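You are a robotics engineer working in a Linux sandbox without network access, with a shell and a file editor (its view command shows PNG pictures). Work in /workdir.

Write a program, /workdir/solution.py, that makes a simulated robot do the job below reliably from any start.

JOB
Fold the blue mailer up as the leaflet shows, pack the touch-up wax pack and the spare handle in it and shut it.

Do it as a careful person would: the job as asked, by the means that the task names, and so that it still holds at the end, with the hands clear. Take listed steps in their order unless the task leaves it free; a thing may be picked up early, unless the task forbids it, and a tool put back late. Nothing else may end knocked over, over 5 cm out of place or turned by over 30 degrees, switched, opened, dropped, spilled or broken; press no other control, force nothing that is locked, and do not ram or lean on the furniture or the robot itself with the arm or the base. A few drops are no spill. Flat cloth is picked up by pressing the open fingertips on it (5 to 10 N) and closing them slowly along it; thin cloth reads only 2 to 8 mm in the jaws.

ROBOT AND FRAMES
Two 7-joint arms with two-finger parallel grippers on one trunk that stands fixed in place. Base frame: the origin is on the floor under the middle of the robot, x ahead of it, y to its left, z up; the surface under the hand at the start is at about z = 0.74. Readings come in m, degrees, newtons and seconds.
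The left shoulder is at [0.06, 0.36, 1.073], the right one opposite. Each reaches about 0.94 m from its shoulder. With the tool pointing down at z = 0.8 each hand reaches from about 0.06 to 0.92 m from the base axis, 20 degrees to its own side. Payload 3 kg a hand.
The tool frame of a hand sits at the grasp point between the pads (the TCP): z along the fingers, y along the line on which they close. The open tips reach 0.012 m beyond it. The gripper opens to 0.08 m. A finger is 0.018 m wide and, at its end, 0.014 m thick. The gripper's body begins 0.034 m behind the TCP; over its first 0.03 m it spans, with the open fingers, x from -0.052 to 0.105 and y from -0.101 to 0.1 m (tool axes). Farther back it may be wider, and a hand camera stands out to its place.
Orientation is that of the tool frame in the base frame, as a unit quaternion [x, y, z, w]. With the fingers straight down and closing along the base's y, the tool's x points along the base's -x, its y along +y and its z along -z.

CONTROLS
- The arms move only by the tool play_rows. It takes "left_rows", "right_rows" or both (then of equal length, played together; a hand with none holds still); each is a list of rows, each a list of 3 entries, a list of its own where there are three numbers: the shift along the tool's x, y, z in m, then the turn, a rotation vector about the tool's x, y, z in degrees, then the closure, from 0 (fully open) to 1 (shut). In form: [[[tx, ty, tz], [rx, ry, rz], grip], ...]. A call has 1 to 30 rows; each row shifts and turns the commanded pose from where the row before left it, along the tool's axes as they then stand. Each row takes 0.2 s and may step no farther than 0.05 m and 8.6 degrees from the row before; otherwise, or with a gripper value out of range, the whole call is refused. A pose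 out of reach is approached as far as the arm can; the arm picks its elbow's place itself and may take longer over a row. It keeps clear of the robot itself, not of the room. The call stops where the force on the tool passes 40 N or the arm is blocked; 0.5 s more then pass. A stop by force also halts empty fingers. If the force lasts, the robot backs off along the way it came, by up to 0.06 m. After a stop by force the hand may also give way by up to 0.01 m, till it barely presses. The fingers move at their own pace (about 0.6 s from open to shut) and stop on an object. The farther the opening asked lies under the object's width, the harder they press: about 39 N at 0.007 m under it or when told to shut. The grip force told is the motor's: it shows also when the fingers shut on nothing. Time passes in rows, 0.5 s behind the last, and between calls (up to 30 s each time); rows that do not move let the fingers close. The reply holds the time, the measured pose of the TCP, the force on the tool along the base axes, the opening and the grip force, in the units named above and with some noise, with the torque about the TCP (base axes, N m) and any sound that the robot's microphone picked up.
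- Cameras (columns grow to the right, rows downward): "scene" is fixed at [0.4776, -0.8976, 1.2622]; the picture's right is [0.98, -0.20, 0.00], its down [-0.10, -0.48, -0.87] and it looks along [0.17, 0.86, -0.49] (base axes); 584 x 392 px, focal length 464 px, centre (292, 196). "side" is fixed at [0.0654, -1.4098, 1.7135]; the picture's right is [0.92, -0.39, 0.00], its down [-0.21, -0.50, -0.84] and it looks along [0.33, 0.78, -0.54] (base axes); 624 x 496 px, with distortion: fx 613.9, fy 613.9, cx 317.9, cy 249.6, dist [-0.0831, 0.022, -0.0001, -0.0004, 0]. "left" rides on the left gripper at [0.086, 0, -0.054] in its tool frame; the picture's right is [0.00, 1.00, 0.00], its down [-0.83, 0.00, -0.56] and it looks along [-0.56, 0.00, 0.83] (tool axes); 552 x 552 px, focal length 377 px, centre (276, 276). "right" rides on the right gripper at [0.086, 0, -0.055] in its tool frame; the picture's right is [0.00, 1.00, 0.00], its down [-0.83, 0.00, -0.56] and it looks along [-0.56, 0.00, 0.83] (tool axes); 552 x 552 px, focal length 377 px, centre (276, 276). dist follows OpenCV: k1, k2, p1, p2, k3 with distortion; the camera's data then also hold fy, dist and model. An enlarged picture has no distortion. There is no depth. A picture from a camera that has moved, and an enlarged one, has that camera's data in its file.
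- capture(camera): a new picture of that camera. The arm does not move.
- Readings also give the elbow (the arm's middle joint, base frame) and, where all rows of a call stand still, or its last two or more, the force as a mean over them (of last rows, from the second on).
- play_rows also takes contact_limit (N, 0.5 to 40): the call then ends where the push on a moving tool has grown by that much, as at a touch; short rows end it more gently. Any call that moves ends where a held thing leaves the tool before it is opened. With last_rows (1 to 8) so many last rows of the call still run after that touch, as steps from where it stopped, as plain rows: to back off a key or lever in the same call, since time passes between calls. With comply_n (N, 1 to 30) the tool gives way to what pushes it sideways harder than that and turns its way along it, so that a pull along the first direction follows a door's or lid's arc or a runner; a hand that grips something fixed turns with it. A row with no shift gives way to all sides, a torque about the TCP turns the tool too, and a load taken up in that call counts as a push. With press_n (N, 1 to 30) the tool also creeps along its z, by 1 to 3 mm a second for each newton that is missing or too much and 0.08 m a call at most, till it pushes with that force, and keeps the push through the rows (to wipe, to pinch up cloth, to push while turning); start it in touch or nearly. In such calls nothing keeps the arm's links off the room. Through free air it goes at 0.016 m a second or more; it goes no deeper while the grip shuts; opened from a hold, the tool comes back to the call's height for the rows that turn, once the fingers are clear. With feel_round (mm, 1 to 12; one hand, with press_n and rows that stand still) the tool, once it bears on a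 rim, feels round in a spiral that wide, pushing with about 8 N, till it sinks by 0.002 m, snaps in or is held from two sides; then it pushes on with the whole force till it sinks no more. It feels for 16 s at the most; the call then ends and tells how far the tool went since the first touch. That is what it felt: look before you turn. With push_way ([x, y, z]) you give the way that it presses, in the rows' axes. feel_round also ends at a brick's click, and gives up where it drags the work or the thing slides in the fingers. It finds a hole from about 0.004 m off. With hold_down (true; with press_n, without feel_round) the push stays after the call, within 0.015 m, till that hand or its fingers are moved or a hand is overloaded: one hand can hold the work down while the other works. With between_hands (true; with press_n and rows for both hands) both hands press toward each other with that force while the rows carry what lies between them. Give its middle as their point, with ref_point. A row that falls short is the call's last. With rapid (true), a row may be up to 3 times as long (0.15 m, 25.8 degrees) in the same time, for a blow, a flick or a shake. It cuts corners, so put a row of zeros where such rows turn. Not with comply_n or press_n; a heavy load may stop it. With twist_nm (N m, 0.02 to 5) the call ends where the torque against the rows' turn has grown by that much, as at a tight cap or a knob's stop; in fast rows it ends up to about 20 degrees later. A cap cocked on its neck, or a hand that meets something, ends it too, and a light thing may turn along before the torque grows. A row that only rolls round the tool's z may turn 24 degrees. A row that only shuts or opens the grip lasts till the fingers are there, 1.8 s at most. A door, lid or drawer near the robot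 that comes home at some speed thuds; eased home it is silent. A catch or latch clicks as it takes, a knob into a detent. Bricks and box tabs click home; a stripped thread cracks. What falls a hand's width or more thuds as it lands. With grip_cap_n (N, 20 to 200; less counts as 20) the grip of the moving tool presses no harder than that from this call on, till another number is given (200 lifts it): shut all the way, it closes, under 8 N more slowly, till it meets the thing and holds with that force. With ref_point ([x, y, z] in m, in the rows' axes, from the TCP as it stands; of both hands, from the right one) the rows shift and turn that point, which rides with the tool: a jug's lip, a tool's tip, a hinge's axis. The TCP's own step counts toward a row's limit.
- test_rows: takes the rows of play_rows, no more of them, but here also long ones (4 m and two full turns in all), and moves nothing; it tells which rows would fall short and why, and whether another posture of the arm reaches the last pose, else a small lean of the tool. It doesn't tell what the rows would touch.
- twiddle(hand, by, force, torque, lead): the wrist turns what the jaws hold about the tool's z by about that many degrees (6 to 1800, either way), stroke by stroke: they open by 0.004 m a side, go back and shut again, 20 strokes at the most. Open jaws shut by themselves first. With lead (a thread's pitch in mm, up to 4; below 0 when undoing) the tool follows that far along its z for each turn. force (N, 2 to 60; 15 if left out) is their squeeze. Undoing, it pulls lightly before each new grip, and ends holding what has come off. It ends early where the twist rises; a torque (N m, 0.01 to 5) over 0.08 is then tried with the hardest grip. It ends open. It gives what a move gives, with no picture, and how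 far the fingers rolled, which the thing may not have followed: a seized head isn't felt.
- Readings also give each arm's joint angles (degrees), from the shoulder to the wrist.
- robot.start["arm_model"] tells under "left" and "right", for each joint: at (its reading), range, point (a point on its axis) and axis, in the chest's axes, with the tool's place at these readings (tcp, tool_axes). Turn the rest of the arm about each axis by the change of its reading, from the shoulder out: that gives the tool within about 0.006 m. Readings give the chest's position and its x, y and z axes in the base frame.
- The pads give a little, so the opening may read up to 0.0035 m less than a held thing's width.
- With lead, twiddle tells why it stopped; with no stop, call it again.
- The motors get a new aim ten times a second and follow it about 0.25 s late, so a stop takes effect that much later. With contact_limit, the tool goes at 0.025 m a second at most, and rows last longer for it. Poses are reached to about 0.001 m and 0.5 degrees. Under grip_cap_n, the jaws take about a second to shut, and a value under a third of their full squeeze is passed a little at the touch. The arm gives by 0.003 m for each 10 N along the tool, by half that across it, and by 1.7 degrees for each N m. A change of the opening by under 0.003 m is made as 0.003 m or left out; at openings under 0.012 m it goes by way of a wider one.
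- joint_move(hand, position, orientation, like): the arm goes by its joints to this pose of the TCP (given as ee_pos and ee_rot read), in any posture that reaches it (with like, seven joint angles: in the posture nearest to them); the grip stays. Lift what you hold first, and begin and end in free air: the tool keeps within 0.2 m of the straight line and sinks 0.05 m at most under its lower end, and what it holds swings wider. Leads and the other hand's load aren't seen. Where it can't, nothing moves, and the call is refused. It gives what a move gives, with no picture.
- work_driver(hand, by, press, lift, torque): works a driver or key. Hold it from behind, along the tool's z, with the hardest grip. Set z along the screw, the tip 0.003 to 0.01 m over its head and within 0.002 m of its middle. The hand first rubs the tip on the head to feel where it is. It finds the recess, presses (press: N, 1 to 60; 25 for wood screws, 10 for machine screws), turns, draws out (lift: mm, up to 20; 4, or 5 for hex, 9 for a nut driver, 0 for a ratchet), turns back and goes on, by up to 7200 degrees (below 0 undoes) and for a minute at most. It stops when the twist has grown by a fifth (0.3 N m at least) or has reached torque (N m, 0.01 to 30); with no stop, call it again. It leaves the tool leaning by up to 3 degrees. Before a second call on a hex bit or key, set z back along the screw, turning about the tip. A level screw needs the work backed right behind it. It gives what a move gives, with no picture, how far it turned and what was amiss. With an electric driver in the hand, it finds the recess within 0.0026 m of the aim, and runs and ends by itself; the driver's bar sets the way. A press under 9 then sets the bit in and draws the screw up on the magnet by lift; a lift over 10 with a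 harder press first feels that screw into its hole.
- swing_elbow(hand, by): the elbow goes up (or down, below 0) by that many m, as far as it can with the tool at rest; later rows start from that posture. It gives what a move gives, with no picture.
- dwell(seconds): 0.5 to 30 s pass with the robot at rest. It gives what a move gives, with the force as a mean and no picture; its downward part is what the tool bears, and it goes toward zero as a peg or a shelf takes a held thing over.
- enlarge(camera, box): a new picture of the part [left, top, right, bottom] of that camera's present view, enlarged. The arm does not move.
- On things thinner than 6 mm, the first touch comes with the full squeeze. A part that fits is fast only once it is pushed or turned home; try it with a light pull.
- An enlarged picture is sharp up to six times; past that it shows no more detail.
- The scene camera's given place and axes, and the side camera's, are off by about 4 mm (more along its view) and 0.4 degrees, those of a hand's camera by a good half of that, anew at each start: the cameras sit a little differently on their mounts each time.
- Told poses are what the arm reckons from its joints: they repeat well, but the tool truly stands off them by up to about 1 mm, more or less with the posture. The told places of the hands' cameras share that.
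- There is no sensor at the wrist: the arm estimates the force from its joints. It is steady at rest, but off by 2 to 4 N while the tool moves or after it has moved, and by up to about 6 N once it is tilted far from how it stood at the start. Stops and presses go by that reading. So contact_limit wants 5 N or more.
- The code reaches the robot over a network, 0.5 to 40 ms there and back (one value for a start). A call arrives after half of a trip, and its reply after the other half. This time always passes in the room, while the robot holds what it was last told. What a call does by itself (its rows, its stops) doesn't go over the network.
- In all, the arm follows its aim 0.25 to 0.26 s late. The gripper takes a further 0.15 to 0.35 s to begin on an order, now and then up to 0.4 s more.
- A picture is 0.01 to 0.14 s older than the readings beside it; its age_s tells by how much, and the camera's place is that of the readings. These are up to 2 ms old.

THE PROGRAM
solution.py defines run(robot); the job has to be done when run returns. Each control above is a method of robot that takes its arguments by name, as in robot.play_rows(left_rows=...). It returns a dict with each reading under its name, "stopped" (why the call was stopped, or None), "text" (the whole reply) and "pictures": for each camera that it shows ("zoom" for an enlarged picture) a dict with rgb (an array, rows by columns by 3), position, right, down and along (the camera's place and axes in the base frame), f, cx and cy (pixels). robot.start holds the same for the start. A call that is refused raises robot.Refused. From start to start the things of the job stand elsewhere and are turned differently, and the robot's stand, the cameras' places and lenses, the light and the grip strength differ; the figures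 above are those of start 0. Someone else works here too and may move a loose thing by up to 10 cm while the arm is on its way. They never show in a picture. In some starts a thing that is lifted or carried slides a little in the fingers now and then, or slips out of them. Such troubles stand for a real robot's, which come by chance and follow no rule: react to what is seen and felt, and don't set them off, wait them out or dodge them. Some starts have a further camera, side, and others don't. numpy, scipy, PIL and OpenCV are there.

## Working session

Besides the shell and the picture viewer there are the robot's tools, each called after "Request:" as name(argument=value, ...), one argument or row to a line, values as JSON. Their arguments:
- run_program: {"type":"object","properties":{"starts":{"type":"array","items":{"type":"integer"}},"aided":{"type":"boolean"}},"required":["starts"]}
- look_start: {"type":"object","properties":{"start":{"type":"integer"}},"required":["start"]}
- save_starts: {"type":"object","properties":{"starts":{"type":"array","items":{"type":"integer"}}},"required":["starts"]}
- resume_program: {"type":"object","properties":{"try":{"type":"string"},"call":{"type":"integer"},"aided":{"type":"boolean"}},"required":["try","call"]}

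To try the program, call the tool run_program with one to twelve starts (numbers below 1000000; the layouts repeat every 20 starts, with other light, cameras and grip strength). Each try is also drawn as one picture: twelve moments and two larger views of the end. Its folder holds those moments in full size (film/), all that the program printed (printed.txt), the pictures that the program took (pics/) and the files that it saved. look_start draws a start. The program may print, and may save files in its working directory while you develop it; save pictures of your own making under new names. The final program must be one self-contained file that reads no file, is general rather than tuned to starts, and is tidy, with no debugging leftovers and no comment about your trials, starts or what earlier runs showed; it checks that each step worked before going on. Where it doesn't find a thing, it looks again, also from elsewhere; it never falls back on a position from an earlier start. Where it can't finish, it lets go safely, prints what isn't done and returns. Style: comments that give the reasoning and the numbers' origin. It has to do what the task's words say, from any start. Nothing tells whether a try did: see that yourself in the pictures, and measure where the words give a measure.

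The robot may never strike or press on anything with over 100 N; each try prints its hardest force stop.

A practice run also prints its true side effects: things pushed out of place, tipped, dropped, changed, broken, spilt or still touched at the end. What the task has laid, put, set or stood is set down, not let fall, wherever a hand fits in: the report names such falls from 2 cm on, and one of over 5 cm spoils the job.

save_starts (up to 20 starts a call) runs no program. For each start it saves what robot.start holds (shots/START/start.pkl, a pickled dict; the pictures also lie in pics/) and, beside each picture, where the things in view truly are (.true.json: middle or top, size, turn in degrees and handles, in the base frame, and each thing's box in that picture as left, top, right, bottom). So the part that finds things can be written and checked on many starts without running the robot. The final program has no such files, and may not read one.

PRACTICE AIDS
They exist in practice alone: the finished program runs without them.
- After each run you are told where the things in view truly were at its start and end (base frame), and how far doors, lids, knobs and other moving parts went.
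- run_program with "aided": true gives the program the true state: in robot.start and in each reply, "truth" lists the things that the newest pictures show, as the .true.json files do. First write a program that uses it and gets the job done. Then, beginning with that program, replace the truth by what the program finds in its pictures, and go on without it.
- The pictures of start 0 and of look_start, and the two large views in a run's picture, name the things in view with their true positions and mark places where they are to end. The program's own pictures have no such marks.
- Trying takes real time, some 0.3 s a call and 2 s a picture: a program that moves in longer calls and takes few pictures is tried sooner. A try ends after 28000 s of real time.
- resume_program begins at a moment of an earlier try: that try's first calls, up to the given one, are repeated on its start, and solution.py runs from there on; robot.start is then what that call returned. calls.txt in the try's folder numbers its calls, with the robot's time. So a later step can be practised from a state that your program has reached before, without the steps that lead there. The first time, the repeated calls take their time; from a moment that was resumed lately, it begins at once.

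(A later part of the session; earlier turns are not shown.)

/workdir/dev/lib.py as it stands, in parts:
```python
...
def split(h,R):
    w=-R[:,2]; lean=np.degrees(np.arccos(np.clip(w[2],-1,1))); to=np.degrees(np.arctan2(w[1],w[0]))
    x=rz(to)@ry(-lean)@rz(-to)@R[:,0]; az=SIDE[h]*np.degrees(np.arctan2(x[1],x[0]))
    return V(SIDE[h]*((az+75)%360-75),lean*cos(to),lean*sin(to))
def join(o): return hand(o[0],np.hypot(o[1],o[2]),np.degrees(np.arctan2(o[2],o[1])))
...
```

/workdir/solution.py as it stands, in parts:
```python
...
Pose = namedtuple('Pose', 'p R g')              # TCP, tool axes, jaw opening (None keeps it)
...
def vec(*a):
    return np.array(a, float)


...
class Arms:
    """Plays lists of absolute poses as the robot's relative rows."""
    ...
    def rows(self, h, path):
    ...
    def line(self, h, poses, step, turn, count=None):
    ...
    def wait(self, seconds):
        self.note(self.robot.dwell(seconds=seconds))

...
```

```bash
cd /workdir && cat src/1_base.py src/3_model.py src/8_run.py; cat t.py; cat build.py; cat dev/tail.py
```

```text
"""Fold the blue mailer up, pack the wax pack and the spare handle in it and shut it.

Lengths are in mm, angles in degrees and forces in N; metres appear only in the calls to the robot.

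Three facts about the card shape the whole plan:
- A flat panel can't be picked off the table, so a finger gets under it where it overhangs the table's near edge,
  or where the other hand has lifted the box.
- A crease springs back to about 0.6 of the angle it was taken to, so every fold is overbent and held a moment.
- The box weighs far less than it takes to bend a crease, so one hand always holds it while the other folds.
Before each step the hand cameras measure the box against a model of its panels; after it they check the result.
"""
from collections import namedtuple
from contextlib import suppress

import cv2
import numpy as np
from scipy.optimize import minimize
from scipy.spatial.distance import cdist
from scipy.spatial.transform import Rotation

# ---------------------------------------------------------------------------------------------------- geometry

TABLE = 740.0                                   # height of the work surface
SIDE = {'left': 1, 'right': -1}                 # sign of y on each arm's side of the robot
OTHER = {'left': 'right', 'right': 'left'}
TIP = (0, 0, 12)                                # middle of the fingertips in the tool frame; a tip is 18 x 14

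Pose = namedtuple('Pose', 'p R g')              # TCP, tool axes, jaw opening (None keeps it)


class Trouble(Exception):
    """A step did not go as planned."""


def vec(*a):
    return np.array(a, float)


def sin(a):
    return np.sin(np.radians(a))


def cos(a):
    return np.cos(np.radians(a))


def bearing(d):
    return np.degrees(np.arctan2(d[1], d[0]))


def wrap(a):
    return (a + 180) % 360 - 180


def rx(a):
    return np.array([[1, 0, 0], [0, cos(a), -sin(a)], [0, sin(a), cos(a)]])


def ry(a):
    return np.array([[cos(a), 0, sin(a)], [0, 1, 0], [-sin(a), 0, cos(a)]])


def rz(a):
    return np.array([[cos(a), -sin(a), 0], [sin(a), cos(a), 0], [0, 0, 1]])


def steps(first, last, size):
    """Evenly spaced values from first to last, at most size apart."""
    return np.linspace(first, last, int(np.ceil(abs(last - first) / size)) + 1)


def hand(az, lean=0, to=0):
    """Tool axes with the fingers down and the camera on the side az, the wrist then leaning toward the bearing to."""
    return rz(to) @ ry(lean) @ rz(az + 180 - to) @ np.diag([-1.0, 1, -1])


def attitude(h, R):
    """Tool axes as (az, lean toward x, lean toward y). The last joint's stops lie where the camera points across the
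    robot, so az is unwrapped there: a straight line between two attitudes then never runs into them."""
    lean, to = np.degrees(np.arccos(np.clip(-R[2, 2], -1, 1))), bearing(-R[:, 2])
    az = SIDE[h] * bearing(rz(to) @ ry(-lean) @ rz(-to) @ R[:, 0])
    return vec(SIDE[h] * ((az + 75) % 360 - 75), lean * cos(to), lean * sin(to))


def shoulder(h):
    return vec(60, 360 * SIDE[h])


def reach(h, p):
    """Level distance from the shoulder. An upright hand at table height gets to about 790."""
    return np.hypot(*(p[:2] - shoulder(h)))


class Frame:
    """A place and a turn on the table."""

    def __init__(self, x, y, yaw):
        self.c, self.yaw, self.R = vec(x, y, TABLE), wrap(yaw), rz(yaw)

    def out(self, points):
        return self.c + np.asarray(points, float) @ self.R.T

    def pose(self, at, R, g=None, point=TIP):
        """The pose that puts a point of the tool at `at` with the axes R, both given in this frame."""
        R = self.R @ R
        return Pose(self.out(at) - R @ vec(*point), R, g)

    def toward(self, goal, part):
        return Frame(*(self.c + (goal.c - self.c) * part)[:2], self.yaw + wrap(goal.yaw - self.yaw) * part)

    def gap(self, other, lever=100):
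        """How far apart two frames are, a turn counted by what it does at the end of the lever."""
        return np.linalg.norm(other.c - self.c) + lever * abs(np.radians(wrap(other.yaw - self.yaw)))


# ---------------------------------------------------------------------------------------------------- the mailer
# The mailer's frame lies under the middle of its base, y toward the lid and x along the front wall. The outlines are
# those of the flat blank, measured in top views. The card is 3 thick and creases about its mid-plane.

Panel = namedtuple('Panel', 'parent crease axis outline')


def mirrored(half):
    return half + [(-x, y) for x, y in half[::-1]]


def arc(x, y, radius, first, last):
    return [(x + radius * cos(a), y + radius * sin(a)) for a in steps(first, last, 23)]


def die_cut():
    """The panels by name, parents first; those that come in pairs are named (name, sign of x)."""
    panels = {
        'base': Panel(None, None, None, mirrored([(93.2, -54), (93.2, 54)])),
        'front': Panel('base', (0, -54), (-1, 0), mirrored(arc(0, -114.5, 10.5, 90, 0) + [(90, -114.5), (90, -54)])),
        'back': Panel('base', (0, 54), (1, 0), mirrored([(90, 54), (90, 115)])),
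        'lid': Panel('back', (0, 115), (1, 0), mirrored([(82, 115), (82, 219.5)])),
        'tuck': Panel('lid', (0, 219.5), (1, 0), mirrored([(77.3, 219.5)] + arc(55.3, 251.8, 22, 0, 90))),
    }
    wing_curve = [(82 + e, 117.5 + 0.016 * e * e) for e in (0, 13, 26, 39, 51.6)]
    for s in (1, -1):
        for name, parent, outline in (
                ('front ear', 'front', [(90, -112), (115, -111), (139.4, -97), (139.4, -61), (135, -57), (90, -57)]),
                ('back ear', 'back', [(90, 57), (135, 57), (139.4, 61), (139.4, 97), (115, 111), (90, 112)]),
                ('wing', 'lid', wing_curve + [(133.6, 194), (82, 212)]),
                ('outer', 'base', [(93.2, -55.3), (154.4, -55.3), (154.4, 55.3), (93.2, 55.3)]),
                ('top', ('outer', s), [(154.4, -50.5), (161.1, -50.5), (161.1, 50.5), (154.4, 50.5)]),
                ('inner', ('top', s), [(161.1, -50.5), (219.3, -48), (219.3, 48), (161.1, 50.5)])):
            panels[name, s] = Panel(parent, (s * outline[0][0], 0), (0, -s), [(s * x, y) for x, y in outline[::s]])
    return panels


PANELS = die_cut()
NAMES = list(PANELS)


def folded(angles):
    """For each panel the (R, t) that takes a point of the flat blank's mid-plane to its place in the mailer's frame.
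    The base's own angle is how far it is tipped up about its back crease."""
    tip = rx(-angles.get('base', 0))
    places = {'base': (tip, vec(0, 54, 1.5) - tip @ vec(0, 54, 0))}
    for name in NAMES[1:]:
        parent, crease, axis, _ = PANELS[name]
        R, t = places[parent]
        turn = (rx if axis[0] else ry)(sum(axis) * angles.get(name, 0))
        places[name] = R @ turn, t + R @ (vec(*crease, 0) - turn @ vec(*crease, 0))
    return places


class Blank:
    """Tables over the flat blank: which panel lies where, and points along every panel's outline."""

    def __init__(self):
        self.labels = np.full((1200, 1200), -1, np.int16)           # two cells to the mm, the origin in the middle
        rows = []
        for i, name in enumerate(NAMES):
            corners = np.array(PANELS[name].outline)
            cv2.fillPoly(self.labels, [np.round((corners * 2 + 600) * 16).astype(np.int32)], i, shift=4)
            for a, b in zip(corners, np.roll(corners, -1, 0)):      # the outlines run anticlockwise
                length = np.hypot(*(b - a))
                n = int(round(length / 5))
                rows += [(i, *(a + (b - a) * (k + 0.5) / n), 0, (b - a)[1] / length, (a - b)[0] / length, 0)
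                         for k in range(n)]
        rows = np.array(rows)
        self.panel, self.point, self.outward = rows[:, 0].astype(int), rows[:, 1:4], rows[:, 4:]
        self.cut = self.label(self.point + self.outward) < 0        # a cut edge, not a crease

    def label(self, points):
        cells = np.clip(np.round(points[:, :2] * 2 + 600), 0, 1199).astype(int)
        return self.labels[cells[:, 1], cells[:, 0]]

    def covered(self, places, eye, points, in_front):
        """Which of the rays from eye through the points meet a panel (in_front: 3 mm or more before the point)."""
        hit = np.zeros(len(points), bool)
        limit = 1 - 3 / np.linalg.norm(points - eye, axis=1) if in_front else np.inf
        for i, name in enumerate(NAMES):
            R, t = places[name]
            start, rays = (eye - t) @ R, (points - eye) @ R
            part = -start[2] / np.where(rays[:, 2] == 0, 1e-9, rays[:, 2])
            hit |= (part > 0) & (part < limit) & (self.label(start + part[:, None] * rays) == i)
        return hit


BLANK = Blank()


class Mailer:
    """Where the mailer is and how far each crease is folded."""

    def __init__(self, frame, angles):
        self.frame, self.angles = frame, dict(angles)

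    def bent(self, angles):
        return Mailer(self.frame, {**self.angles, **angles})

    def locked(self, name):
        """Once a side wall's tabs are in, its three creases and the two ears inside it no longer move."""
        return name[0] in ('outer', 'top', 'inner', 'front ear', 'back ear') and ('inner', name[1]) in self.angles

    def points(self, which, flat):
        """Points given on the flat blank, with the numbers of their panels, in the base frame."""
        places = folded(self.angles)
        R, t = (np.array([places[name][k] for name in NAMES])[which] for k in (0, 1))
        return self.frame.out(np.einsum('nij,nj->ni', R, flat) + t)


def run(robot):
    job = Job(robot)
    plan = list(job.plan())
    for done, step in enumerate(plan):
        try:
            job.attempt(*step)
        except (Trouble, robot.Refused):
            print('Not done: ' + ', '.join(what for what, *_ in plan[done:]))
            return
    print('The mailer is folded, packed and shut.')
#!/usr/bin/env python3
"""t.py RUN first last [hand] : trace of calls"""
from off import *
r=sys.argv[1]
for n,name,t,d in pickle.load(open(rundir(r)+'/trace.pkl','rb')):
    if int(sys.argv[2])<=n<=int(sys.argv[3]) and name!='capture':
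        print(n,name[:5],'%.0f'%t,*['%s %s F%s w%.1f%s'%(h[0],np.round(np.array(d[h+'_ee_pos'])*1000).astype(int),np.round(d[h+'_wrist_force']).astype(int),d[h+'_width']*1000,' q%s'%np.round(d[h+'_joint angles']).astype(int) if 'q' in sys.argv else '') for h in SIDE if h in sys.argv or not set(SIDE)&set(sys.argv)],*['%s=%s'%(k,d['A'].get(k)) for a in sys.argv if a[:2]=='A=' for k in a[2:].split(',')][:0],*[d['A'].get(k) for a in sys.argv if a[:2]=='A=' for k in a[2:].split(',')])
#!/usr/bin/env python3
"""build.py [final] [until=N] [from=RUN:STEP] [hook=STEP:code]"""
import sys,glob,pickle,zlib,base64,py_compile
src=''.join(open(f).read() for f in sorted(glob.glob('/workdir/src/[1-8]_*.py')))
if 'final' not in sys.argv:
    opt={}
    for a in sys.argv[1:]:
        k,v=a.split('=',1)
        if k=='until': opt['until']=int(v)
        if k=='watch': opt['watch']=[int(x) for x in v.split(',')]
        if k=='cam': opt['cam']=v
        if k=='hook': s,c=v.split(':',1); opt.setdefault('hooks',{})[int(s)]=open(c).read() if c.endswith('.py') else c
        if k=='from':
            r,s=v.split(':'); a=r.split('_'); d=glob.glob('/workdir/runs/%03d_%s'%(int(a[0]),'start'+a[1] if len(a)>1 else '*'))[0]
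            n,st=pickle.load(open(d+'/states.pkl','rb'))[int(s)]
            opt.update(step=int(s),call=n,state=base64.b64encode(zlib.compress(pickle.dumps(st))).decode())
            print('resume',d.split('/')[-1],'call',n)
    src+='\n_OPT = %r\n'%opt+open('/workdir/dev/tail.py').read()
open('/workdir/solution.py','w').write(src); py_compile.compile('/workdir/solution.py',doraise=True)

# ======================================================================== development only
import pickle, time, base64, zlib, traceback, builtins
np.set_printoptions(precision=1, suppress=True, linewidth=220)
_log = open('log.txt', 'w')
def log(*a):
    _log.write(' '.join(str(x) for x in a) + '\n'); _log.flush()
def print(*a):
    builtins.print(str(a[0])[:70]); log('PRINT', str(a[0])[:100])
def _short(n):
    if isinstance(n, str): return {'base': 'tip', 'front': 'F', 'back': 'B', 'lid': 'L', 'tuck': 'T'}[n]
    return {'front ear': 'fe', 'back ear': 'be', 'wing': 'w', 'outer': 'o', 'top': 't', 'inner': 'i'}[n[0]] + '+-'[n[1] < 0]
def _true_name(n):
    if isinstance(n, str): return {'base': '', 'front': 'front wall', 'back': 'back wall', 'lid': 'lid', 'tuck': 'tuck flap'}[n]
    return ('right ' if n[1] > 0 else 'left ') + {'wing': 'lid wing', 'outer': 'outer wall', 'top': 'wall top', 'inner': 'inner wall'}.get(n[0], n[0])
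class _Proxy:
    def __init__(s, robot):
        s._r, s.start, s.Refused, s.n, s.T, s.fresh, s.t = robot, robot.start, robot.Refused, _OPT.get('call', 0), {}, set(), 0
        s.shots, s.peak, s.trace = [], 0, []
        s._note(robot.start)
    def _note(s, r):
        s.t = r.get('t', s.t)
        if 'truth' in r: s.fresh = set()
        for t in r.get('truth', []):
            n = t['name'].replace('blue mailer ', ''); s.T[n] = dict(t, t=s.t); s.fresh.add(n)
        for h in SIDE:
            if h + '_wrist_force' in r: s.peak = max(s.peak, np.linalg.norm(r[h + '_wrist_force']))
    def __getattr__(s, name):
        def call(**kw):
            try: r = getattr(s._r, name)(**kw)
            except s.Refused as e:
                s.n += 1; log('  REFUSED', name, str(e)[:200]); raise
            s.n += 1; s._note(r)
            s.trace.append((s.n, name, s.t, {'A': {n: s.T[n]['now'] for n in s.fresh if 'now' in s.T[n]}, **{k: v for k, v in r.items() if k.startswith(('left_', 'right_'))}}))
            if r.get('stopped'): log('  STOP #%d' % s.n, r['stopped'][:90], np.array(r['left_wrist_force']), np.array(r['right_wrist_force']))
            for l in r['text'].split('\n'):
                if l.startswith('heard') or 'out of reach' in l: log('  #%d' % s.n, l[:170], *([np.round(r[h + k], 3).tolist() for h in SIDE for k in ('_ee_pos', '_joint angles')] if 'reach' in l else ()))
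            if name in ('play_rows', 'joint_move') and _count[0] - 1 in _OPT.get('watch', ()):
                s.n += 1; s._r.capture(camera=_OPT.get('cam', 'scene'))
            return r
        return call
def _true_frame(P):
    m = P.T.get('blue mailer')
    if not m: return None
    A = [(0, 0)]; B = [m['centre'][:2]]
    for n, q in (('front wall', (0, -54)), ('back wall', (0, 54)), ('right outer wall', (93.2, 0)), ('left outer wall', (-93.2, 0))):
        if n in P.T and abs(P.T[n]['t'] - m['t']) < 0.5: A.append(q); B.append(P.T[n]['pivot'][:2])
    A = np.array(A, float); B = np.array(B) * 1000; a = A - A.mean(0); b = B - B.mean(0); yaw = m['yaw']
    if len(A) > 2: yaw += np.clip(wrap(np.degrees(np.arctan2((a[:, 0] * b[:, 1] - a[:, 1] * b[:, 0]).sum(), (a * b).sum())) - yaw), -0.5, 0.5)
    return Frame(*(B - A @ rz(yaw)[:2, :2].T).mean(0), yaw)
Frame.__repr__ = lambda f: '(%.1f %.1f %.1f)' % (f.c[0], f.c[1], f.yaw)
def _describe(job, m):
    P = job.robot; T = _true_frame(P); s = repr(m.frame)
    if T: s += ' err[%.1f %.1f %.1f%s]' % (*((m.frame.c - T.c) @ T.R)[:2], wrap(m.frame.yaw - T.yaw), '' if P.t - P.T['blue mailer']['t'] < 2 else '?')
    for n, a in m.angles.items():
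        if n == 'base' and not a: continue
        t = P.T.get(_true_name(n)); s += ' %s%.0f' % (_short(n), a)
        if t and P.t - t['t'] < 2 and abs(t['now'] - a) > 2.5: s += '(%.0f)' % t['now']
    return s
def _state(job):
    d = {k: v for k, v in vars(job).items() if k not in ('robot', 'arms')}
    def plain(v):
        if isinstance(v, Frame): return ('Frame', v.c[0], v.c[1], v.yaw)
        if isinstance(v, Mailer): return ('Mailer', plain(v.frame), v.angles)
        if isinstance(v, Pose): return ('Pose', *v)
        if isinstance(v, Item): return ('Item', v.name)
        if type(v) is tuple and v and isinstance(v[0], Item): return [plain(x) for x in v]
        if isinstance(v, dict): return {k: plain(x) for k, x in v.items()}
        return v
    return plain({'job': d, 'arms': {k: v for k, v in vars(job.arms).items() if k not in ('robot', 'reading')}})
def _revive(v):
    if isinstance(v, tuple) and v and isinstance(v[0], str):
        if v[0] == 'Frame': return Frame(*v[1:])
        if v[0] == 'Mailer': return Mailer(_revive(v[1]), v[2])
        if v[0] == 'Pose': return Pose(*v[1:])
        if v[0] == 'Item': return WAX if v[1] == WAX.name else HANDLE
    if isinstance(v, list): return tuple(_revive(x) for x in v)
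    if isinstance(v, dict): return {k: _revive(x) for k, x in v.items()}
    return v
def _wrap(cls, name):
    def deco(f):
        old = getattr(cls, name); setattr(cls, name, lambda *a, **k: f(old, *a, **k))
    return deco
@_wrap(Job, 'shoot')
def _(old, job, h):
    v = old(job, h); r = dict(job.arms.reading); r.pop('truth', None); r.pop('arm_model', None)
    r['pictures'] = {h: {k: x for k, x in r['pictures'][h].items() if k != 'rgb'}}
    v.k = len(job.robot.shots)
    job.robot.shots.append(dict(h=h, call=job.robot.n, reading=r, error=job.errors[h].copy(), truth=dict(job.robot.T), t=job.robot.t,
                                prior=job.mailer and (job.mailer.frame.c[0], job.mailer.frame.c[1], job.mailer.frame.yaw, dict(job.mailer.angles))))
    return v
@_wrap(Job, 'track')
def _(old, job, views, *a, **k):
    t0 = time.process_time(); m = old(job, views, *a, **k)
    for v in views: job.robot.shots[v.k]['fit'] = (m.frame.c[0], m.frame.c[1], m.frame.yaw, dict(m.angles))
    log('  v%s %.2f %.0fs' % (','.join(str(v.k) for v in views), agreement(m, views), time.process_time() - t0), _describe(job, m)); return m
_fit_item = fit_item
def fit_item(item, guess, views, *a, **k):
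    f, o = _fit_item(item, guess, views, *a, **k); t = _P.T.get({'handle': 'spare handle', 'wax pack': 'touch-up wax pack'}[item.name])
    log('  v%s' % ','.join(str(v.k) for v in views), item.name, f, '%.2f' % o, t and (t['centre'], t['yaw']) or ''); return f, o
@_wrap(Job, 'survey')
def _(old, job):
    try: old(job)
    finally: log('  edge', job.edge, job.errors, job.mailer and _describe(job, job.mailer))
class _Enough(BaseException): pass
_states = {}
@_wrap(Job, 'attempt')
def _(old, job, what, *a, **k):
    P = job.robot; i = _count[0]; _count[0] += 1
    if i < _OPT.get('step', 0): return
    if i == _OPT.get('step', 0) and 'state' in _OPT:
        st = _revive(pickle.loads(zlib.decompress(base64.b64decode(_OPT['state']))))
        vars(job).update(st['job']); vars(job.arms).update(st['arms'])
    _states[i] = (P.n, _state(job))
    log('== %d %s  #%d t=%.0f peak=%.0f' % (i, what, P.n, P.t, P.peak)); P.peak = 0
    if i >= _OPT.get('until', 99): raise _Enough
    if i in _OPT.get('hooks', {}): exec(_OPT['hooks'][i], {**globals(), 'job': job})
    return old(job, what, *a, **k)
_count = [0]
_run = run
def run(robot):
    global _P
    _P = _Proxy(robot)
    try: _run(_P)
    except _Enough: pass
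    except Exception: log(traceback.format_exc())
    finally:
        log('END #%d t=%.0f peak=%.0f cpu=%.0f' % (_P.n, _P.t, _P.peak, time.process_time()))
        pickle.dump(_states, open('states.pkl', 'wb')); pickle.dump(_P.shots, open('shots.pkl', 'wb')); pickle.dump(_P.trace, open('trace.pkl', 'wb'))
```

```bash
cd /workdir && ls runs | tail -8 && ./L 54 30; ./t.py 54 316 380 right "A=right outer wall,right wall top,right inner wall,back wall,front wall,right back ear,right front ear"
```

```text
052_start15
052_start2
052_start3
052_start8
053_start2
053_start3
053_start8
054_start8
/workdir/runs/054_start8
PRINT rolling the right side wall in: nothing was felt under the fingers
  v1,2 0.70 1s (639.0 -0.0 -90.1) err[0.1 -1.5 -0.1] F89 L5 B85 be+85(90) be-83 fe-87 fe+88 o+36(90)
  v3 0.64 0s (639.0 2.1 -90.1) err[-2.1 -1.0 -0.1] F89 L6 B84 be+85 be-84 fe-87 fe+89 o+36
  v4 0.59 0s (637.6 2.2 -90.2) err[-2.2 -1.4 -0.2] F90 L6 B84 be+85 be-83 fe-87 fe+89 o+36
  v4 0.59 0s (637.6 2.2 -90.2) err[-2.2 -1.4 -0.2] F90 L6 B84 be+85 be-83 fe-87 fe+89 o+36
  v5 0.60 0s (640.8 1.2 -90.2) err[-1.3 1.7 0.2] F86 L5 B85 be+85 be-83 fe-87 fe+88 o+36
  v5 0.60 0s (640.8 1.2 -90.2) err[-1.3 1.7 0.2] F86 L5 B85 be+85 be-83 fe-87 fe+88 o+36
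  v6 0.39 0s (636.9 0.4 -90.6) err[-0.5 -2.2 -0.3] F90 L9(4) B82(85) be+86 be-83 fe-87 fe+88 o+36
  v6 0.32 0s (637.0 9.7 -90.5) err[-9.8 -2.2 -0.2] F90 L9(4) B82(85) be+85 be-83 fe-87 fe+89 o+36
PRINT rolling the right side wall in: the mailer does not look as it should
  v7,8 0.69 1s (637.7 -0.2 -90.4) err[0.3 -1.3 -0.4] F89 L5 B84 be+85(90) be-83 fe-87 fe+89 o+36(90)
  v9 0.63 0s (637.7 2.2 -90.3) err[-2.2 -1.4 0.0] F90 L6 B84 be+85 be-84 fe-87 fe+90 o+36
  v10 0.58 0s (635.4 1.9 -90.5) err[-2.2 -2.6 -0.0] F90 L6 B83 be+86 be-83 fe-87 fe+90 o+36
  v10 0.58 0s (635.4 1.9 -90.5) err[-2.2 -2.6 -0.0] F90 L6 B83 be+86 be-83 fe-87 fe+90 o+36
  v11 0.60 0s (639.6 0.8 -90.5) err[-1.1 1.6 -0.0] F86 L5 B85 be+85 be-83 fe-87 fe+89 o+36
  v11 0.60 0s (639.6 0.8 -90.5) err[-1.1 1.6 -0.0] F86 L5 B85 be+85 be-83 fe-87 fe+89 o+36
  v12 0.45 0s (636.0 -0.4 -89.9) err[0.1 -2.1 0.6] F89 L6 B83 be+86 be-83 fe-87 fe+89 o+36
  v12 0.45 0s (636.2 -0.1 -89.9) err[-0.2 -1.8 0.6] F89 L6 B83 be+86 be-83 fe-87 fe+89 o+36
PRINT rolling the right side wall in: the mailer does not look as it should
  v13,14 0.69 1s (636.3 -0.6 -90.7) err[0.2 -1.2 -0.7] F89 L5 B84 be+86(90) be-82 fe-87 fe+89 o+35(90)
  v15 0.63 0s (636.0 1.9 -90.7) err[-2.2 -2.0 -0.2] F90 L7 B83 be+86 be-84 fe-87 fe+90 o+35
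  v16 0.57 0s (634.1 2.0 -90.9) err[-2.2 -2.9 -0.4] F91(88) L7 B82 be+85 be-82 fe-87 fe+90 o+35
  v16 0.57 0s (634.1 2.0 -90.9) err[-2.2 -2.9 -0.4] F91(88) L7 B82 be+85 be-82 fe-87 fe+90 o+35
  v17 0.59 0s (638.2 0.8 -90.9) err[-1.1 1.2 -0.4] F87 L5 B85 be+86 be-82 fe-87 fe+89 o+35
  v17 0.59 0s (638.2 0.8 -90.9) err[-1.1 1.2 -0.4] F87 L5 B85 be+86 be-82 fe-87 fe+89 o+35
  v18 0.46 0s (634.2 -0.5 -90.3) err[0.3 -2.8 0.3] F89 L7 B83 be+86 be-82 fe-87 fe+89 o+35
  v18 0.40 0s (633.8 -0.4 -91.6) err[0.1 -3.2 -1.1] F91 L9(4) B81(84) be+85 be-82 fe-87 fe+89 o+35
PRINT rolling the right side wall in: the mailer does not look as it should
PRINT Not done: rolling the right side wall in, raising the left side wall, rolling the left side wall in,
END #454 t=701 peak=38 cpu=5
317 dwell 527 r [ 616 -163 1058] F[0 0 2] w79.9 35.3 None None 74.0 87.9 86.2 87.0
319 play_ 534 r [ 662 -240  936] F[ 0 -1  3] w79.9 None None 1.4 74.2 87.7 None 87.0
320 play_ 535 r [ 662 -240  868] F[-1  0  3] w79.9 None 1.3 1.4 74.3 87.7 None 87.0
321 play_ 535 r [ 661 -238  868] F[-2  0  3] w79.9 None 1.3 1.4 74.3 87.8 None 87.0
322 play_ 537 r [ 696 -128  868] F[-1  0  4] w79.9 35.1 1.3 1.4 74.4 87.6 86.2 None
323 play_ 538 r [ 644 -129  868] F[0 0 3] w79.9 34.7 1.3 1.4 91.8 88.1 87.1 87.0
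324 play_ 541 r [ 686 -128  868] F[-1  0  3] w79.9 34.7 1.3 1.4 86.1 87.7 86.4 86.9
325 play_ 543 r [ 641 -238  868] F[0 1 3] w79.9 None 1.3 1.3 85.1 87.6 None None
326 play_ 549 r [ 637 -245  813] F[0 0 2] w0.0 34.7 1.3 1.3 83.8 87.6 None None
327 play_ 549 r [ 637 -246  812] F[-1  0  2] w0.0 34.7 1.3 1.3 83.8 87.6 None None
328 play_ 556 r [636 -80 815] F[-2 -1  4] w51.5 90.4 62.0 12.0 83.4 87.6 90.1 90.0
329 play_ 563 r [636 -81 782] F[ 0 -1  4] w31.0 90.3 97.5 56.4 85.5 88.0 89.8 89.8
330 play_ 567 r [636 -89 782] F[-2  0  1] w13.1 89.7 69.8 107.7 85.7 87.7 89.5 89.5
331 play_ 568 r [636 -88 780] F[ 0 -3  1] w13.3 89.8 69.7 107.7 85.7 87.9 89.5 89.5
332 play_ 569 r [635 -88 777] F[ 0 -2  3] w13.3 89.8 69.8 107.6 85.6 87.9 89.5 89.5
333 play_ 570 r [636 -88 777] F[ 1 -4 -1] w9.2 90.3 68.6 111.4 85.6 87.9 89.8 89.8
334 play_ 572 r [636 -89 776] F[-1 -2  5] w9.2 90.3 68.6 111.4 85.6 87.8 89.8 89.8
335 play_ 572 r [636 -89 776] F[-2 -2 10] w9.2 90.2 68.8 111.2 85.6 87.8 89.7 89.7
336 play_ 573 r [636 -89 776] F[-3 -5 14] w9.2 90.3 68.7 111.3 85.6 87.8 89.8 89.8
337 play_ 574 r [637 -89 777] F[-3 -5 13] w9.2 90.3 68.7 111.3 85.6 87.8 89.9 89.8
338 play_ 574 r [637 -89 777] F[-3 -4 17] w9.2 90.3 68.7 111.3 85.6 87.7 89.8 89.8
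339 play_ 575 r [637 -89 776] F[-4 -4 19] w9.2 90.3 68.9 111.2 85.6 87.7 89.8 89.8
340 play_ 576 r [637 -89 776] F[-5 -5 23] w9.2 90.3 69.0 111.0 85.6 87.7 89.8 89.8
341 play_ 576 r [637 -89 776] F[-8 -6 26] w9.2 90.3 69.2 110.9 85.6 87.7 89.9 89.8
342 play_ 577 r [637 -89 776] F[-9 -7 30] w9.2 90.3 69.4 110.6 85.6 87.7 89.9 89.9
343 play_ 578 r [637 -88 776] F[-8 -6 29] w9.2 90.3 69.8 110.3 85.6 87.6 89.9 89.9
344 play_ 579 r [637 -88 776] F[-11  -8  35] w9.2 90.4 70.4 109.7 85.6 87.6 89.9 89.9
345 play_ 580 r [637 -89 776] F[ 1 -2  3] w9.2 90.3 70.8 109.3 85.6 87.6 89.8 89.8
346 play_ 581 r [636 -89 776] F[-1 -1  1] w30.2 89.9 69.5 109.2 85.5 87.7 89.5 89.5
347 play_ 582 r [636 -79 826] F[ 0  0 -1] w30.2 89.9 69.5 109.2 85.5 87.8 89.5 89.5
348 play_ 583 r [636 -79 827] F[0 0 0] w0.0 89.9 69.5 109.2 85.5 87.8 89.5 89.5
349 play_ 584 r [635 -84 819] F[ 0 -2  1] w0.0 89.8 69.5 109.2 85.5 87.8 89.5 89.5
350 play_ 585 r [636 -83 818] F[-2 -2  4] w0.0 89.9 69.5 109.1 85.5 87.8 89.5 89.5
351 play_ 586 r [636 -83 817] F[-3 -3  7] w0.0 89.9 69.4 109.2 85.5 87.8 89.5 89.5
352 play_ 586 r [636 -83 817] F[-4 -3  9] w0.0 89.9 69.4 109.2 85.5 87.8 89.5 89.5
353 play_ 587 r [636 -83 817] F[-4 -4 12] w0.0 90.1 69.2 109.4 85.5 87.7 89.6 89.6
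354 play_ 588 r [636 -83 817] F[-4 -3 15] w0.0 90.0 69.3 109.3 85.5 87.7 89.5 89.5
355 play_ 588 r [636 -83 817] F[-5 -3 17] w0.0 90.0 69.3 109.3 85.5 87.7 89.5 89.5
356 play_ 589 r [636 -83 816] F[-7 -4 21] w0.0 90.1 69.2 109.4 85.5 87.6 89.6 89.6
357 play_ 590 r [636 -82 816] F[-8 -4 23] w0.0 90.4 68.8 109.7 85.5 87.6 90.0 90.0
358 play_ 591 r [636 -82 816] F[-9 -5 28] w0.0 90.4 68.8 109.7 85.5 87.6 90.1 90.0
359 play_ 593 r [635 -84 873] F[ 0 -1 -2] w0.0 89.8 69.5 109.0 None 87.8 89.5 89.5
360 play_ 594 r [ 635  -84 1005] F[-1 -1  0] w0.0 None None 109.0 85.5 87.8 None 89.5
361 play_ 595 r [ 635  -83 1005] F[-1  0  0] w0.0 None None 108.9 85.5 87.8 None 89.5
362 play_ 598 r [ 635  -83 1005] F[-1  0  0] w0.0 None 69.5 None 85.5 87.8 None None
363 play_ 599 r [ 635  -83 1005] F[ 1 -1  0] w0.0 89.8 69.5 108.9 None 87.8 89.5 89.5
364 play_ 600 r [ 635  -83 1005] F[ 1 -1  0] w0.0 89.8 69.5 108.9 None 87.8 89.5 89.5
365 play_ 601 r [ 635  -83 1005] F[ 0 -1  0] w0.0 89.8 69.5 108.9 85.5 87.8 89.5 89.5
366 play_ 602 r [ 635  -83 1005] F[ 0 -1  0] w0.0 89.8 69.5 108.9 85.5 87.8 89.5 89.5
367 play_ 605 r [ 615 -162 1058] F[0 1 0] w79.9 89.8 69.5 108.9 None None 89.5 89.5
368 joint 607 r [ 614 -163 1057] F[-1  1  0] w79.9 89.8 69.5 108.9 None None 89.5 89.5
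369 dwell 608 r [ 614 -163 1057] F[-2  0  1] w79.9 89.8 69.5 108.9 None None 89.5 89.5
371 dwell 609 r [ 614 -163 1057] F[-2  0  1] w79.9 89.8 69.5 108.9 None None 89.5 89.5
373 play_ 612 r [ 614 -163 1057] F[ 0 -1  0] w79.9 None 69.5 108.9 85.5 87.8 None 89.5
374 play_ 612 r [ 614 -163 1057] F[ 0 -1  0] w79.9 None 69.5 108.9 85.5 87.8 None 89.5
375 dwell 614 r [ 614 -163 1057] F[ 0 -1  0] w79.9 None 69.5 108.9 85.5 87.8 None 89.5
377 play_ 614 r [ 614 -163 1057] F[0 1 1] w79.9 None 69.5 108.9 85.5 87.8 None 89.5
378 play_ 616 r [ 614 -163 1057] F[1 1 0] w79.9 None 69.5 108.9 85.5 87.8 None 89.5
379 play_ 618 r [ 614 -163 1057] F[0 1 0] w79.9 None 69.5 108.9 85.5 87.8 None 89.5
380 play_ 619 r [ 614 -163 1057] F[0 1 1] w79.9 None 69.5 108.9 85.5 87.8 None 89.5
```

```bash
cd /workdir && ./L 50 60 | sed -n '/== 11/,/== 15/p'; ./t.py 50 1 2000 right "A=right outer wall,right wall top,right inner wall,back wall,front wall,right back ear,right front ear" | head -5; cat off.py; cat L
```

```text
== 11 raising the right side wall  #283 t=497 peak=4
  v19 0.93 0s (638.7 2.9 -89.3) err[-3.1 -0.2 0.1] F88 L4 B72 be+87 be-84 fe-85 fe+86
  v20 0.93 0s (638.5 3.3 -89.3) err[-3.1 -0.3 0.2] F88 L4 B72 be+86 be-84 fe-85 fe+86 o+36
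== 12 rolling the right side wall in  #300 t=531 peak=3
  v21 0.92 0s (638.5 3.3 -89.3) err[-3.1 -0.2 0.2] F88 L4 B72 be+86 be-84 fe-85 fe+86 o+36
  STOP #311 stopped in row 21 (right hand): the held thing left the tool; the commanded pose is now th [ 1.  -1.4 -0.4] [-1.   2.6 -0.5]
  STOP #314 stopped in row 2 (right hand): the held thing left the tool; the commanded pose is now the [ 0.7 -1.5 -1.1] [-0.1  1.3  0.7]
  #316 heard: click, click
  v22 0.90 0s (638.8 5.3 -89.5) err[-2.8 0.9 -0.0] F89 L4 B87 be+82 be-84 fe-85 fe+83(90) o+90 t+81 i+98
== 13 raising the left side wall  #333 t=592 peak=28
  v23,24 0.81 0s (638.2 3.9 -89.4) err[-1.8 0.0 -0.4] F90 L4 B87 be+84(90) be-85 fe-86 fe+85(90) o+90 t+79 i+98
  v26 0.90 0s (637.1 1.6 -89.9) err[0.4 -0.8 -0.7] F89 L3 B88 be+84(90) be-83 fe-83 fe+85(90) o+90 t+79 i+98
  v27 0.88 0s (636.7 0.7 -89.7) err[0.3 -1.3 -0.5] F89 L4 B87 be+84(90) be-83 fe-84 fe+85(90) o+90 t+79 i+98 o-35
== 14 rolling the left side wall in  #367 t=645 peak=12
  v28 0.88 0s (636.7 0.7 -89.7) err[0.3 -1.3 -0.5] F89 L4 B87 be+84(90) be-83 fe-84 fe+85(90) o+90 t+79 i+98 o-35
  #382 heard: click, click
  v29 0.91 0s (637.1 0.5 -89.5) err[0.6 -0.9 -0.3] F89 L5(2) B88 be+84(90) be-82 fe-83(90) fe+85(90) o+90 t+79 i+98 o-88 t-81 i-98
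== 15 folding the left wing  #392 t=688 peak=27
"""offline access to the src modules (development only)"""
import glob,json,pickle,time,os,sys
for f in sorted(glob.glob('/workdir/src/[1-8]_*.py')): exec(compile(open(f).read(),f,'exec'))
np.set_printoptions(precision=1,suppress=True,linewidth=200)
def things(i):
    T={}
    for f in glob.glob('/workdir/shots/%d/pics/*.true.json'%i):
        t=json.load(open(f))
        for x in (t if isinstance(t,list) else t['things']): T[x['name']]=x
    return T
def draw(view,mailer=None,k=1):
    im=np.clip(view.rgb[:,:,::-1],0,255).astype(np.uint8).copy(); im[view.open==0]//=2
    if k!=1: im=cv2.resize(im,None,fx=k,fy=k,interpolation=cv2.INTER_CUBIC)
    if mailer:
        e=visible_edges(mailer,view); o=edge_offsets(view,e,4)
        for p,d,ol in zip(e.pixel,o,e.outline):
            cv2.circle(im,tuple(np.round(((p+.5)*k-.5)*8).astype(int).tolist()),9,((0,255,0) if ol else (255,255,0)) if abs(d)<1.5 else (0,0,255),-1,cv2.LINE_AA,3)
    return im
def tile(ims,cols,w=None,out='/workdir/view/a.png'):
    if w: ims=[cv2.resize(i,(w,w*i.shape[0]//i.shape[1]),interpolation=cv2.INTER_AREA) for i in ims]
    ims=list(ims)
    while len(ims)%cols: ims.append(ims[0]*0)
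    cv2.imwrite(out,np.vstack([np.hstack(ims[i:i+cols]) for i in range(0,len(ims),cols)]))
def rundir(r=None):
    if r is None or r=='-': return sorted(glob.glob('/workdir/runs/*'))[-1]
    a=str(r).split('_'); return sorted(glob.glob('/workdir/runs/%03d_%s'%(int(a[0]),'start'+a[1] if len(a)>1 else '*')))[0]
def shots(r=None):
    d=rundir(r); S=pickle.load(open(d+'/shots.pkl','rb'))
    fs=[f for f in sorted(glob.glob(d+'/pics/*.png'),key=lambda f:int(os.path.basename(f).split('_')[0])) if '/000_' not in f and f[-8:-4] in('left','ight')]
    for s,f in zip(S,fs[len(fs)-len(S):]): s['file']=f
    return S
def view(s,error=None):
    r=dict(s['reading']); h=s['h']; r['pictures']={h:dict(r['pictures'][h],rgb=cv2.imread(s['file'])[:,:,::-1].copy())}
    return View(h,r,s['error'] if error is None else error)
def model(t): return t and Mailer(Frame(*t[:3]),t[3])
Frame.__repr__=lambda f:'(%.1f %.1f %.1f)'%(f.c[0],f.c[1],f.yaw)
def true_frame(T):
    m=T['blue mailer']; A=[(0,0)]; B=[m['centre'][:2]]
    for n,q in (('front wall',(0,-54)),('back wall',(0,54)),('right outer wall',(93.2,0)),('left outer wall',(-93.2,0))):
        if n in T and abs(T[n]['t']-m['t'])<0.5: A.append(q); B.append(T[n]['pivot'][:2])
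    A=np.array(A,float); B=np.array(B)*1000; a=A-A.mean(0); b=B-B.mean(0); yaw=m['yaw']
    if len(A)>2: yaw+=np.clip(wrap(np.degrees(np.arctan2((a[:,0]*b[:,1]-a[:,1]*b[:,0]).sum(),(a*b).sum()))-yaw),-0.5,0.5)
    return Frame(*(B-A@rz(yaw)[:2,:2].T).mean(0),yaw)
#!/bin/bash
# L [run[_start]] [lines]: log of a run
if [ -z "$1" ] || [ "$1" = - ]; then d=$(ls -d /workdir/runs/* | tail -1); else r=${1%%_*}; s='*'; [[ $1 == *_* ]] && s=start${1##*_}; d=$(ls -d /workdir/runs/$(printf %03d $r)_$s | head -1); fi
echo $d; cut -c1-330 $d/log.txt | tail -${2:-90}Traceback (most recent call last):
  File "/workdir/./t.py", line 7, in <module>
    print(n,name[:5],'%.0f'%t,*['%s %s F%s w%.1f%s'%(h[0],np.round(np.array(d[h+'_ee_pos'])*1000).astype(int),np.round(d[h+'_wrist_force']).astype(int),d[h+'_width']*1000,' q%s'%np.round(d[h+'_joint angles']).astype(int) if 'q' in sys.argv else '') for h in SIDE if h in sys.argv or not set(SIDE)&set(sys.argv)],*['%s=%s'%(k,d['A'].get(k)) for a in sys.argv if a[:2]=='A=' for k in a[2:].split(',')][:0],*[d['A'].get(k) for a in sys.argv if a[:2]=='A=' for k in a[2:].split(',')])
                                                                                                                                                                                                                                                                                                                                     ~^^^^^
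KeyError: 'A'
```

```bash
cd /workdir && for d in runs/051_* runs/052_*; do echo "#### $d"; sed -n '/== 12/,/== 15/p' $d/log.txt | cut -c1-220 | grep -v '^  v' | head -24; done; grep -h -A0 "heard" runs/03[6-9]*/log.txt runs/04*/log.txt | head -20
```

```text
#### runs/051_start0
#### runs/051_start2
#### runs/051_start8
#### runs/052_start0
#### runs/052_start14
#### runs/052_start15
== 12 rolling the right side wall in  #453 t=768 peak=4
  STOP #466 stopped in row 11 (right hand): the held thing left the tool; the commanded pose is now th [-0.5  2.   2.3] [-1.7  0.8  2.3]
  #466 heard: click, click
PRINT rolling the right side wall in: the tabs did not click
  STOP #531 stopped in row 1 (right hand): the force on the tool passed its limit at 43 N (the reading [ 0.3 -0.9  0.3] [-3.6 -1.9  3.5]
PRINT rolling the right side wall in: stopped in row 1 (right hand): the force on the tool passed its limit at 43 N (the readings are from after the stop); the commanded pose is now the measured one
  STOP #582 stopped in row 1 (right hand): the force on the tool passed its limit at 43 N (the reading [0.2 4.6 2.1] [-2.  -1.2  4.5]
PRINT rolling the right side wall in: stopped in row 1 (right hand): the force on the tool passed its limit at 43 N (the readings are from after the stop); the commanded pose is now the measured one
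  STOP #633 stopped in row 1 (right hand): the force on the tool passed its limit at 43 N (the reading [2.  2.7 0.8] [-1.8 -2.4  2.7]
PRINT rolling the right side wall in: stopped in row 1 (right hand): the force on the tool passed its limit at 43 N (the readings are from after the stop); the commanded pose is now the measured one
PRINT Not done: rolling the right side wall in, raising the left side wall, rolling the left side wall in, folding the left wing, folding the right wing, folding the tuck flap, packing the wax pack, packing the handle, s
END #641 t=1067 peak=38 cpu=22
#### runs/052_start2
#### runs/052_start3
== 12 rolling the right side wall in  #509 t=838 peak=4
  STOP #522 stopped in row 11 (right hand): the held thing left the tool; the commanded pose is now th [ 0.9 -1.7 -3.4] [-2.7  0.7  0.8]
PRINT rolling the right side wall in: the tabs did not click
  STOP #591 stopped in row 1 (right hand): the force on the tool passed its limit at 43 N (the reading [ 1.9  0.2 -1.7] [-1.3 -0.7  3.6]
PRINT rolling the right side wall in: stopped in row 1 (right hand): the force on the tool passed its limit at 43 N (the readings are from after the stop); the commanded pose is now the measured one
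  #644 heard: click, click
== 13 raising the left side wall  #652 t=1072 peak=39
PRINT raising the left side wall: the mailer has been moved
PRINT raising the left side wall: the mailer has been moved
PRINT raising the left side wall: the mailer does not look as it should
PRINT raising the left side wall: the mailer does not look as it should
PRINT Not done: raising the left side wall, rolling the left side wall in, folding the left wing, folding the right wing, folding the tuck flap, packing the wax pack, packing the handle, shutting the lid
END #720 t=1152 peak=13 cpu=33
#### runs/052_start8
== 12 rolling the right side wall in  #514 t=825 peak=7
  STOP #527 stopped in row 11 (right hand): the held thing left the tool; the commanded pose is now th [0.  1.1 1. ] [ 0.  -1.3 -0.8]
PRINT rolling the right side wall in: the tabs did not click
  #582 heard: click, click
  STOP #597 stopped in row 1 (right hand): the force on the tool passed its limit at 44 N (the reading [-0.2  4.2  2.8] [-1.4 -3.1  3.1]
PRINT rolling the right side wall in: stopped in row 1 (right hand): the force on the tool passed its limit at 44 N (the readings are from after the stop); the commanded pose is now the measured one
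PRINT rolling the right side wall in: the tabs did not click
PRINT rolling the right side wall in: the tabs did not click
PRINT Not done: rolling the right side wall in, raising the left side wall, rolling the left side wall in, folding the left wing, folding the right wing, folding the tuck flap, packing the wax pack, packing the handle, s
END #714 t=1131 peak=41 cpu=22
16 [ 2.6 -6.5 24.3] [ 0.6  2.2 -1.8] row=90 rwt=80 riw=100 (640.8 1.4 -89.6) 0 fw=88 bw=86 9.5 23 ['heard: click, click']
--
13.0 [ 3.3 -7.1 23.4] [ 1.1  1.9 -1.9] row=90 rwt=80 riw=101 (641.0 1.6 -89.4) 0 fw=88 bw=86 9.4 23 ['heard: click, click']
--
16.0 [-0.6 -4.5 22.5] [-1.2  1.3 -0.6] low=90 lwt=80 liw=100 (640.0 0.5 -90.1) 0 fw=88 bw=88? l=4? 9.5 23 ['heard: click, click']
--
  #198 heard: thud
```

```bash
cd /workdir && ./t.py 50 308 333 right; ./t.py 50 375 392 left; sed -n '/== 12/,/== 14/p' runs/052_start8/log.txt | cut -c1-200; sed -n 325,375p runs/052_start8/calls.txt | cut -c1-200
```

```text
308 play_ 546 r [ 642 -238  868] F[1 2 1] w80.0
309 play_ 552 r [ 638 -245  812] F[0 0 0] w0.0
310 play_ 558 r [636 -78 817] F[-1 -1  4] w51.2
311 play_ 565 r [637 -77 790] F[-1  3  0] w37.7
312 play_ 567 r [636 -79 782] F[ 0 -1  1] w31.9
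313 play_ 571 r [636 -86 782] F[-2  1  6] w15.1
314 play_ 573 r [636 -87 777] F[0 1 1] w12.8
315 play_ 574 r [635 -86 777] F[ 0 -1  0] w13.1
316 play_ 575 r [635 -87 777] F[ 0 -3  0] w9.4
317 play_ 576 r [636 -87 777] F[-1 -2  5] w9.5
318 play_ 577 r [636 -87 777] F[-3 -3  9] w9.5
319 play_ 577 r [636 -87 777] F[-5 -4 13] w9.5
320 play_ 578 r [636 -87 777] F[-6 -4 14] w9.5
321 play_ 579 r [636 -87 777] F[-4 -4 16] w9.5
322 play_ 580 r [636 -86 777] F[-6 -5 20] w9.5
323 play_ 580 r [636 -86 777] F[-6 -5 22] w9.5
324 play_ 581 r [636 -86 776] F[-8 -6 25] w9.5
325 play_ 582 r [637 -86 776] F[-7 -6 26] w9.5
326 play_ 583 r [635 -87 776] F[ 1 -1  0] w9.4
327 play_ 584 r [635 -87 776] F[ 0  0 -1] w30.4
328 play_ 585 r [636 -88 890] F[0 1 0] w30.4
329 play_ 589 r [ 615 -160 1058] F[1 0 0] w79.4
330 play_ 590 r [ 614 -162 1057] F[-1  1  0] w79.4
331 joint 592 r [ 614 -161 1057] F[0 0 0] w79.4
332 dwell 592 r [ 614 -161 1058] F[0 0 0] w79.4
375 play_ 670 l [633  89 779] F[-1  0  4] w14.2
376 play_ 671 l [633  90 778] F[0 2 1] w9.4
377 play_ 672 l [633  91 778] F[ 0  0 10] w9.4
378 play_ 673 l [633  91 778] F[-2  1 12] w9.4
379 play_ 674 l [633  91 778] F[-2  1 13] w9.4
380 play_ 675 l [633  91 778] F[-4  2 17] w9.4
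381 play_ 676 l [633  91 778] F[-5  2 19] w9.4
382 play_ 676 l [634  90 778] F[-6  2 21] w9.5
383 play_ 677 l [634  90 778] F[-7  3 24] w9.4
384 play_ 678 l [634  90 777] F[-8  4 25] w9.4
385 play_ 678 l [634  90 776] F[-8  4 26] w9.4
386 play_ 679 l [634  90 775] F[-6  4 26] w9.4
387 play_ 680 l [632  91 775] F[2 1 0] w9.4
388 play_ 682 l [633  91 776] F[2 0 0] w30.4
389 play_ 683 l [632  91 890] F[0 1 0] w30.4
390 play_ 686 l [ 612  166 1057] F[ 0 -1  0] w79.8
391 dwell 688 l [ 612  166 1057] F[ 0 -2  0] w79.8
== 12 rolling the right side wall in  #514 t=825 peak=7
  v79 0.91 0s (647.2 2.0 -91.5) err[-1.8 -1.0 0.0] F88 L6 B74 be+84 be-84 fe-90 fe+91 o+36
  STOP #527 stopped in row 11 (right hand): the held thing left the tool; the commanded pose is now th [0.  1.1 1. ] [ 0.  -1.3 -0.8]
PRINT rolling the right side wall in: the tabs did not click
  v80,81 0.85 1s (647.3 2.3 -91.8) err[-1.2 -0.9 0.2] F88 L5 B84 be+89 be-86 fe-92(89) fe+89 o+90 t+81(75) i+98(104)
  v83 0.86 0s (646.6 3.4 -92.1) err[-2.6 -0.5 -0.3] F88 L5 B84 be+89 be-86 fe-92(89) fe+89 o+90 t+81(75) i+98(104)
  #582 heard: click, click
  STOP #597 stopped in row 1 (right hand): the force on the tool passed its limit at 44 N (the reading [-0.2  4.2  2.8] [-1.4 -3.1  3.1]
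PRINT rolling the right side wall in: stopped in row 1 (right hand): the force on the tool passed its limit at 44 N (the readings are from after the stop); the commanded pose is now the measured one
  v84,85 0.83 1s (647.7 3.0 -91.5) err[-0.9 -0.9 0.5] F89 L5 B88 be+89 be-86 fe-91 fe+89 o+90 t+81 i+98
  v87 0.87 0s (646.4 5.0 -91.2) err[-3.0 -1.7 -0.1] F89 L7(4) B86 be+89 be-86 fe-91 fe+89 o+90 t+81 i+98
PRINT rolling the right side wall in: the tabs did not click
  v88,89 0.74 1s (647.5 3.7 -91.3) err[-0.6 -0.4 -0.3] F88 L4 B87 be+89 be-86 fe-91 fe+89 o+90 t+81 i+98
  v91 0.75 0s (645.3 6.0 -91.1) err[-3.0 -1.8 0.1] F89 L8(3) B84(88) be+89 be-86 fe-91 fe+89 o+90 t+81 i+98
PRINT rolling the right side wall in: the tabs did not click
PRINT Not done: rolling the right side wall in, raising the left side wall, rolling the left side wall in, folding the left wing, folding the right wing, folding the tuck flap, packing the wax pack, p
END #714 t=1131 peak=41 cpu=22
325 505.5 s capture
326 506.5 s dwell
327 506.6 s capture
328 509.7 s play_rows
329 510.7 s dwell
330 510.8 s capture
331 511.5 s play_rows
332 513.6 s play_rows
333 514.7 s play_rows
334 516.0 s play_rows
335 517.1 s play_rows
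336 518.4 s play_rows
337 519.4 s dwell
338 519.4 s capture
339 523.0 s play_rows
340 524.3 s play_rows
341 525.0 s play_rows
342 527.3 s play_rows
343 531.4 s play_rows
344 534.9 s dwell
345 537.4 s play_rows
346 540.9 s play_rows
347 541.7 s joint_move
348 542.7 s dwell
349 542.7 s capture
350 544.1 s play_rows
351 546.4 s play_rows
352 548.5 s play_rows
353 550.2 s play_rows
354 551.2 s dwell
355 551.2 s capture
356 552.2 s dwell
357 552.2 s capture
358 556.2 s play_rows
359 556.9 s play_rows
360 557.9 s dwell
361 557.9 s capture
362 558.6 s play_rows
363 560.7 s play_rows
364 561.8 s play_rows
365 563.1 s play_rows
366 564.2 s play_rows
367 565.6 s play_rows
368 566.6 s dwell
369 566.6 s capture
370 570.3 s play_rows
371 571.0 s play_rows
372 572.3 s play_rows
373 573.0 s play_rows
374 575.3 s play_rows
375 579.4 s play_rows
```

```bash
cd /workdir && mkdir -p x && cat > x/exphead.py <<'EOF'

import pickle
np.set_printoptions(precision=1, suppress=True, linewidth=220)
_log = open('log.txt', 'w')
def log(*a):
    _log.write(' '.join(str(x) for x in a) + '\n'); _log.flush()
KEYS=('right outer wall','right wall top','right inner wall','back wall','front wall')
class P:
    def __init__(s,r,h='right'): s._r,s.start,s.Refused,s.h=r,r.start,r.Refused,h; s.tag=''
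    def __getattr__(s,name):
        def call(**kw):
            r=getattr(s._r,name)(**kw); T={t['name'].replace('blue mailer ',''):t for t in r.get('truth',[])}; h=s.h
            log(s.tag,name[:5],'%.0f'%r['t'],np.array(r[h+'_ee_pos'])*1000,np.array(r[h+'_wrist_force']),'w%.1f g%.0f'%(r[h+'_width']*1000,r[h+'_gripper_force']),[T[k]['now'] if k in T else None for k in KEYS],(r['stopped'] or '')[:60],[l for l in r['text'].split('\n') if l.startswith('heard')] or '')
            return r
        return call
EOF
cat > mk.sh <<'EOF'
#!/bin/bash
cat /workdir/src/[1-7]_*.py /workdir/x/exphead.py $1 > /workdir/solution.py && python3 -m py_compile /workdir/solution.py
EOF
chmod +x mk.sh
cat > x/e1.py <<'EOF'
def run(robot):
    R=P(robot); a=Arms(R); h='right'
    def d(x=0,y=0,z=0,**k):
        p,Rr,g=a.aim[h]; R.play_rows(right_rows=a.rows(h,a.line(h,[Pose(p+vec(x,y,z),Rr,0)],1.5,8)),**k)
    a.aim[h]=a.aim[h]._replace(g=0)
    a.wait(1)
    for i in range(3): d(z=-1.2)
    a.wait(3)
    R.tag='wiggle'
    for y in (-2,-2,-2,3,3,3,3,-3,-3): d(y=y)
    a.wait(1)
    d(z=25)
    robot.capture(camera='scene')
EOF
./mk.sh x/e1.py
```

```text
(no output)
```

Request:
resume_program(
  try="054",
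  call=358,
  aided=true,
)

```text
refused: try: one of 051_start8, 051_start0, 052_start2, 052_start14, 052_start0, 052_start3, 052_start15, 052_start8, 053_start8, 053_start3, 053_start2, 054_start8
```

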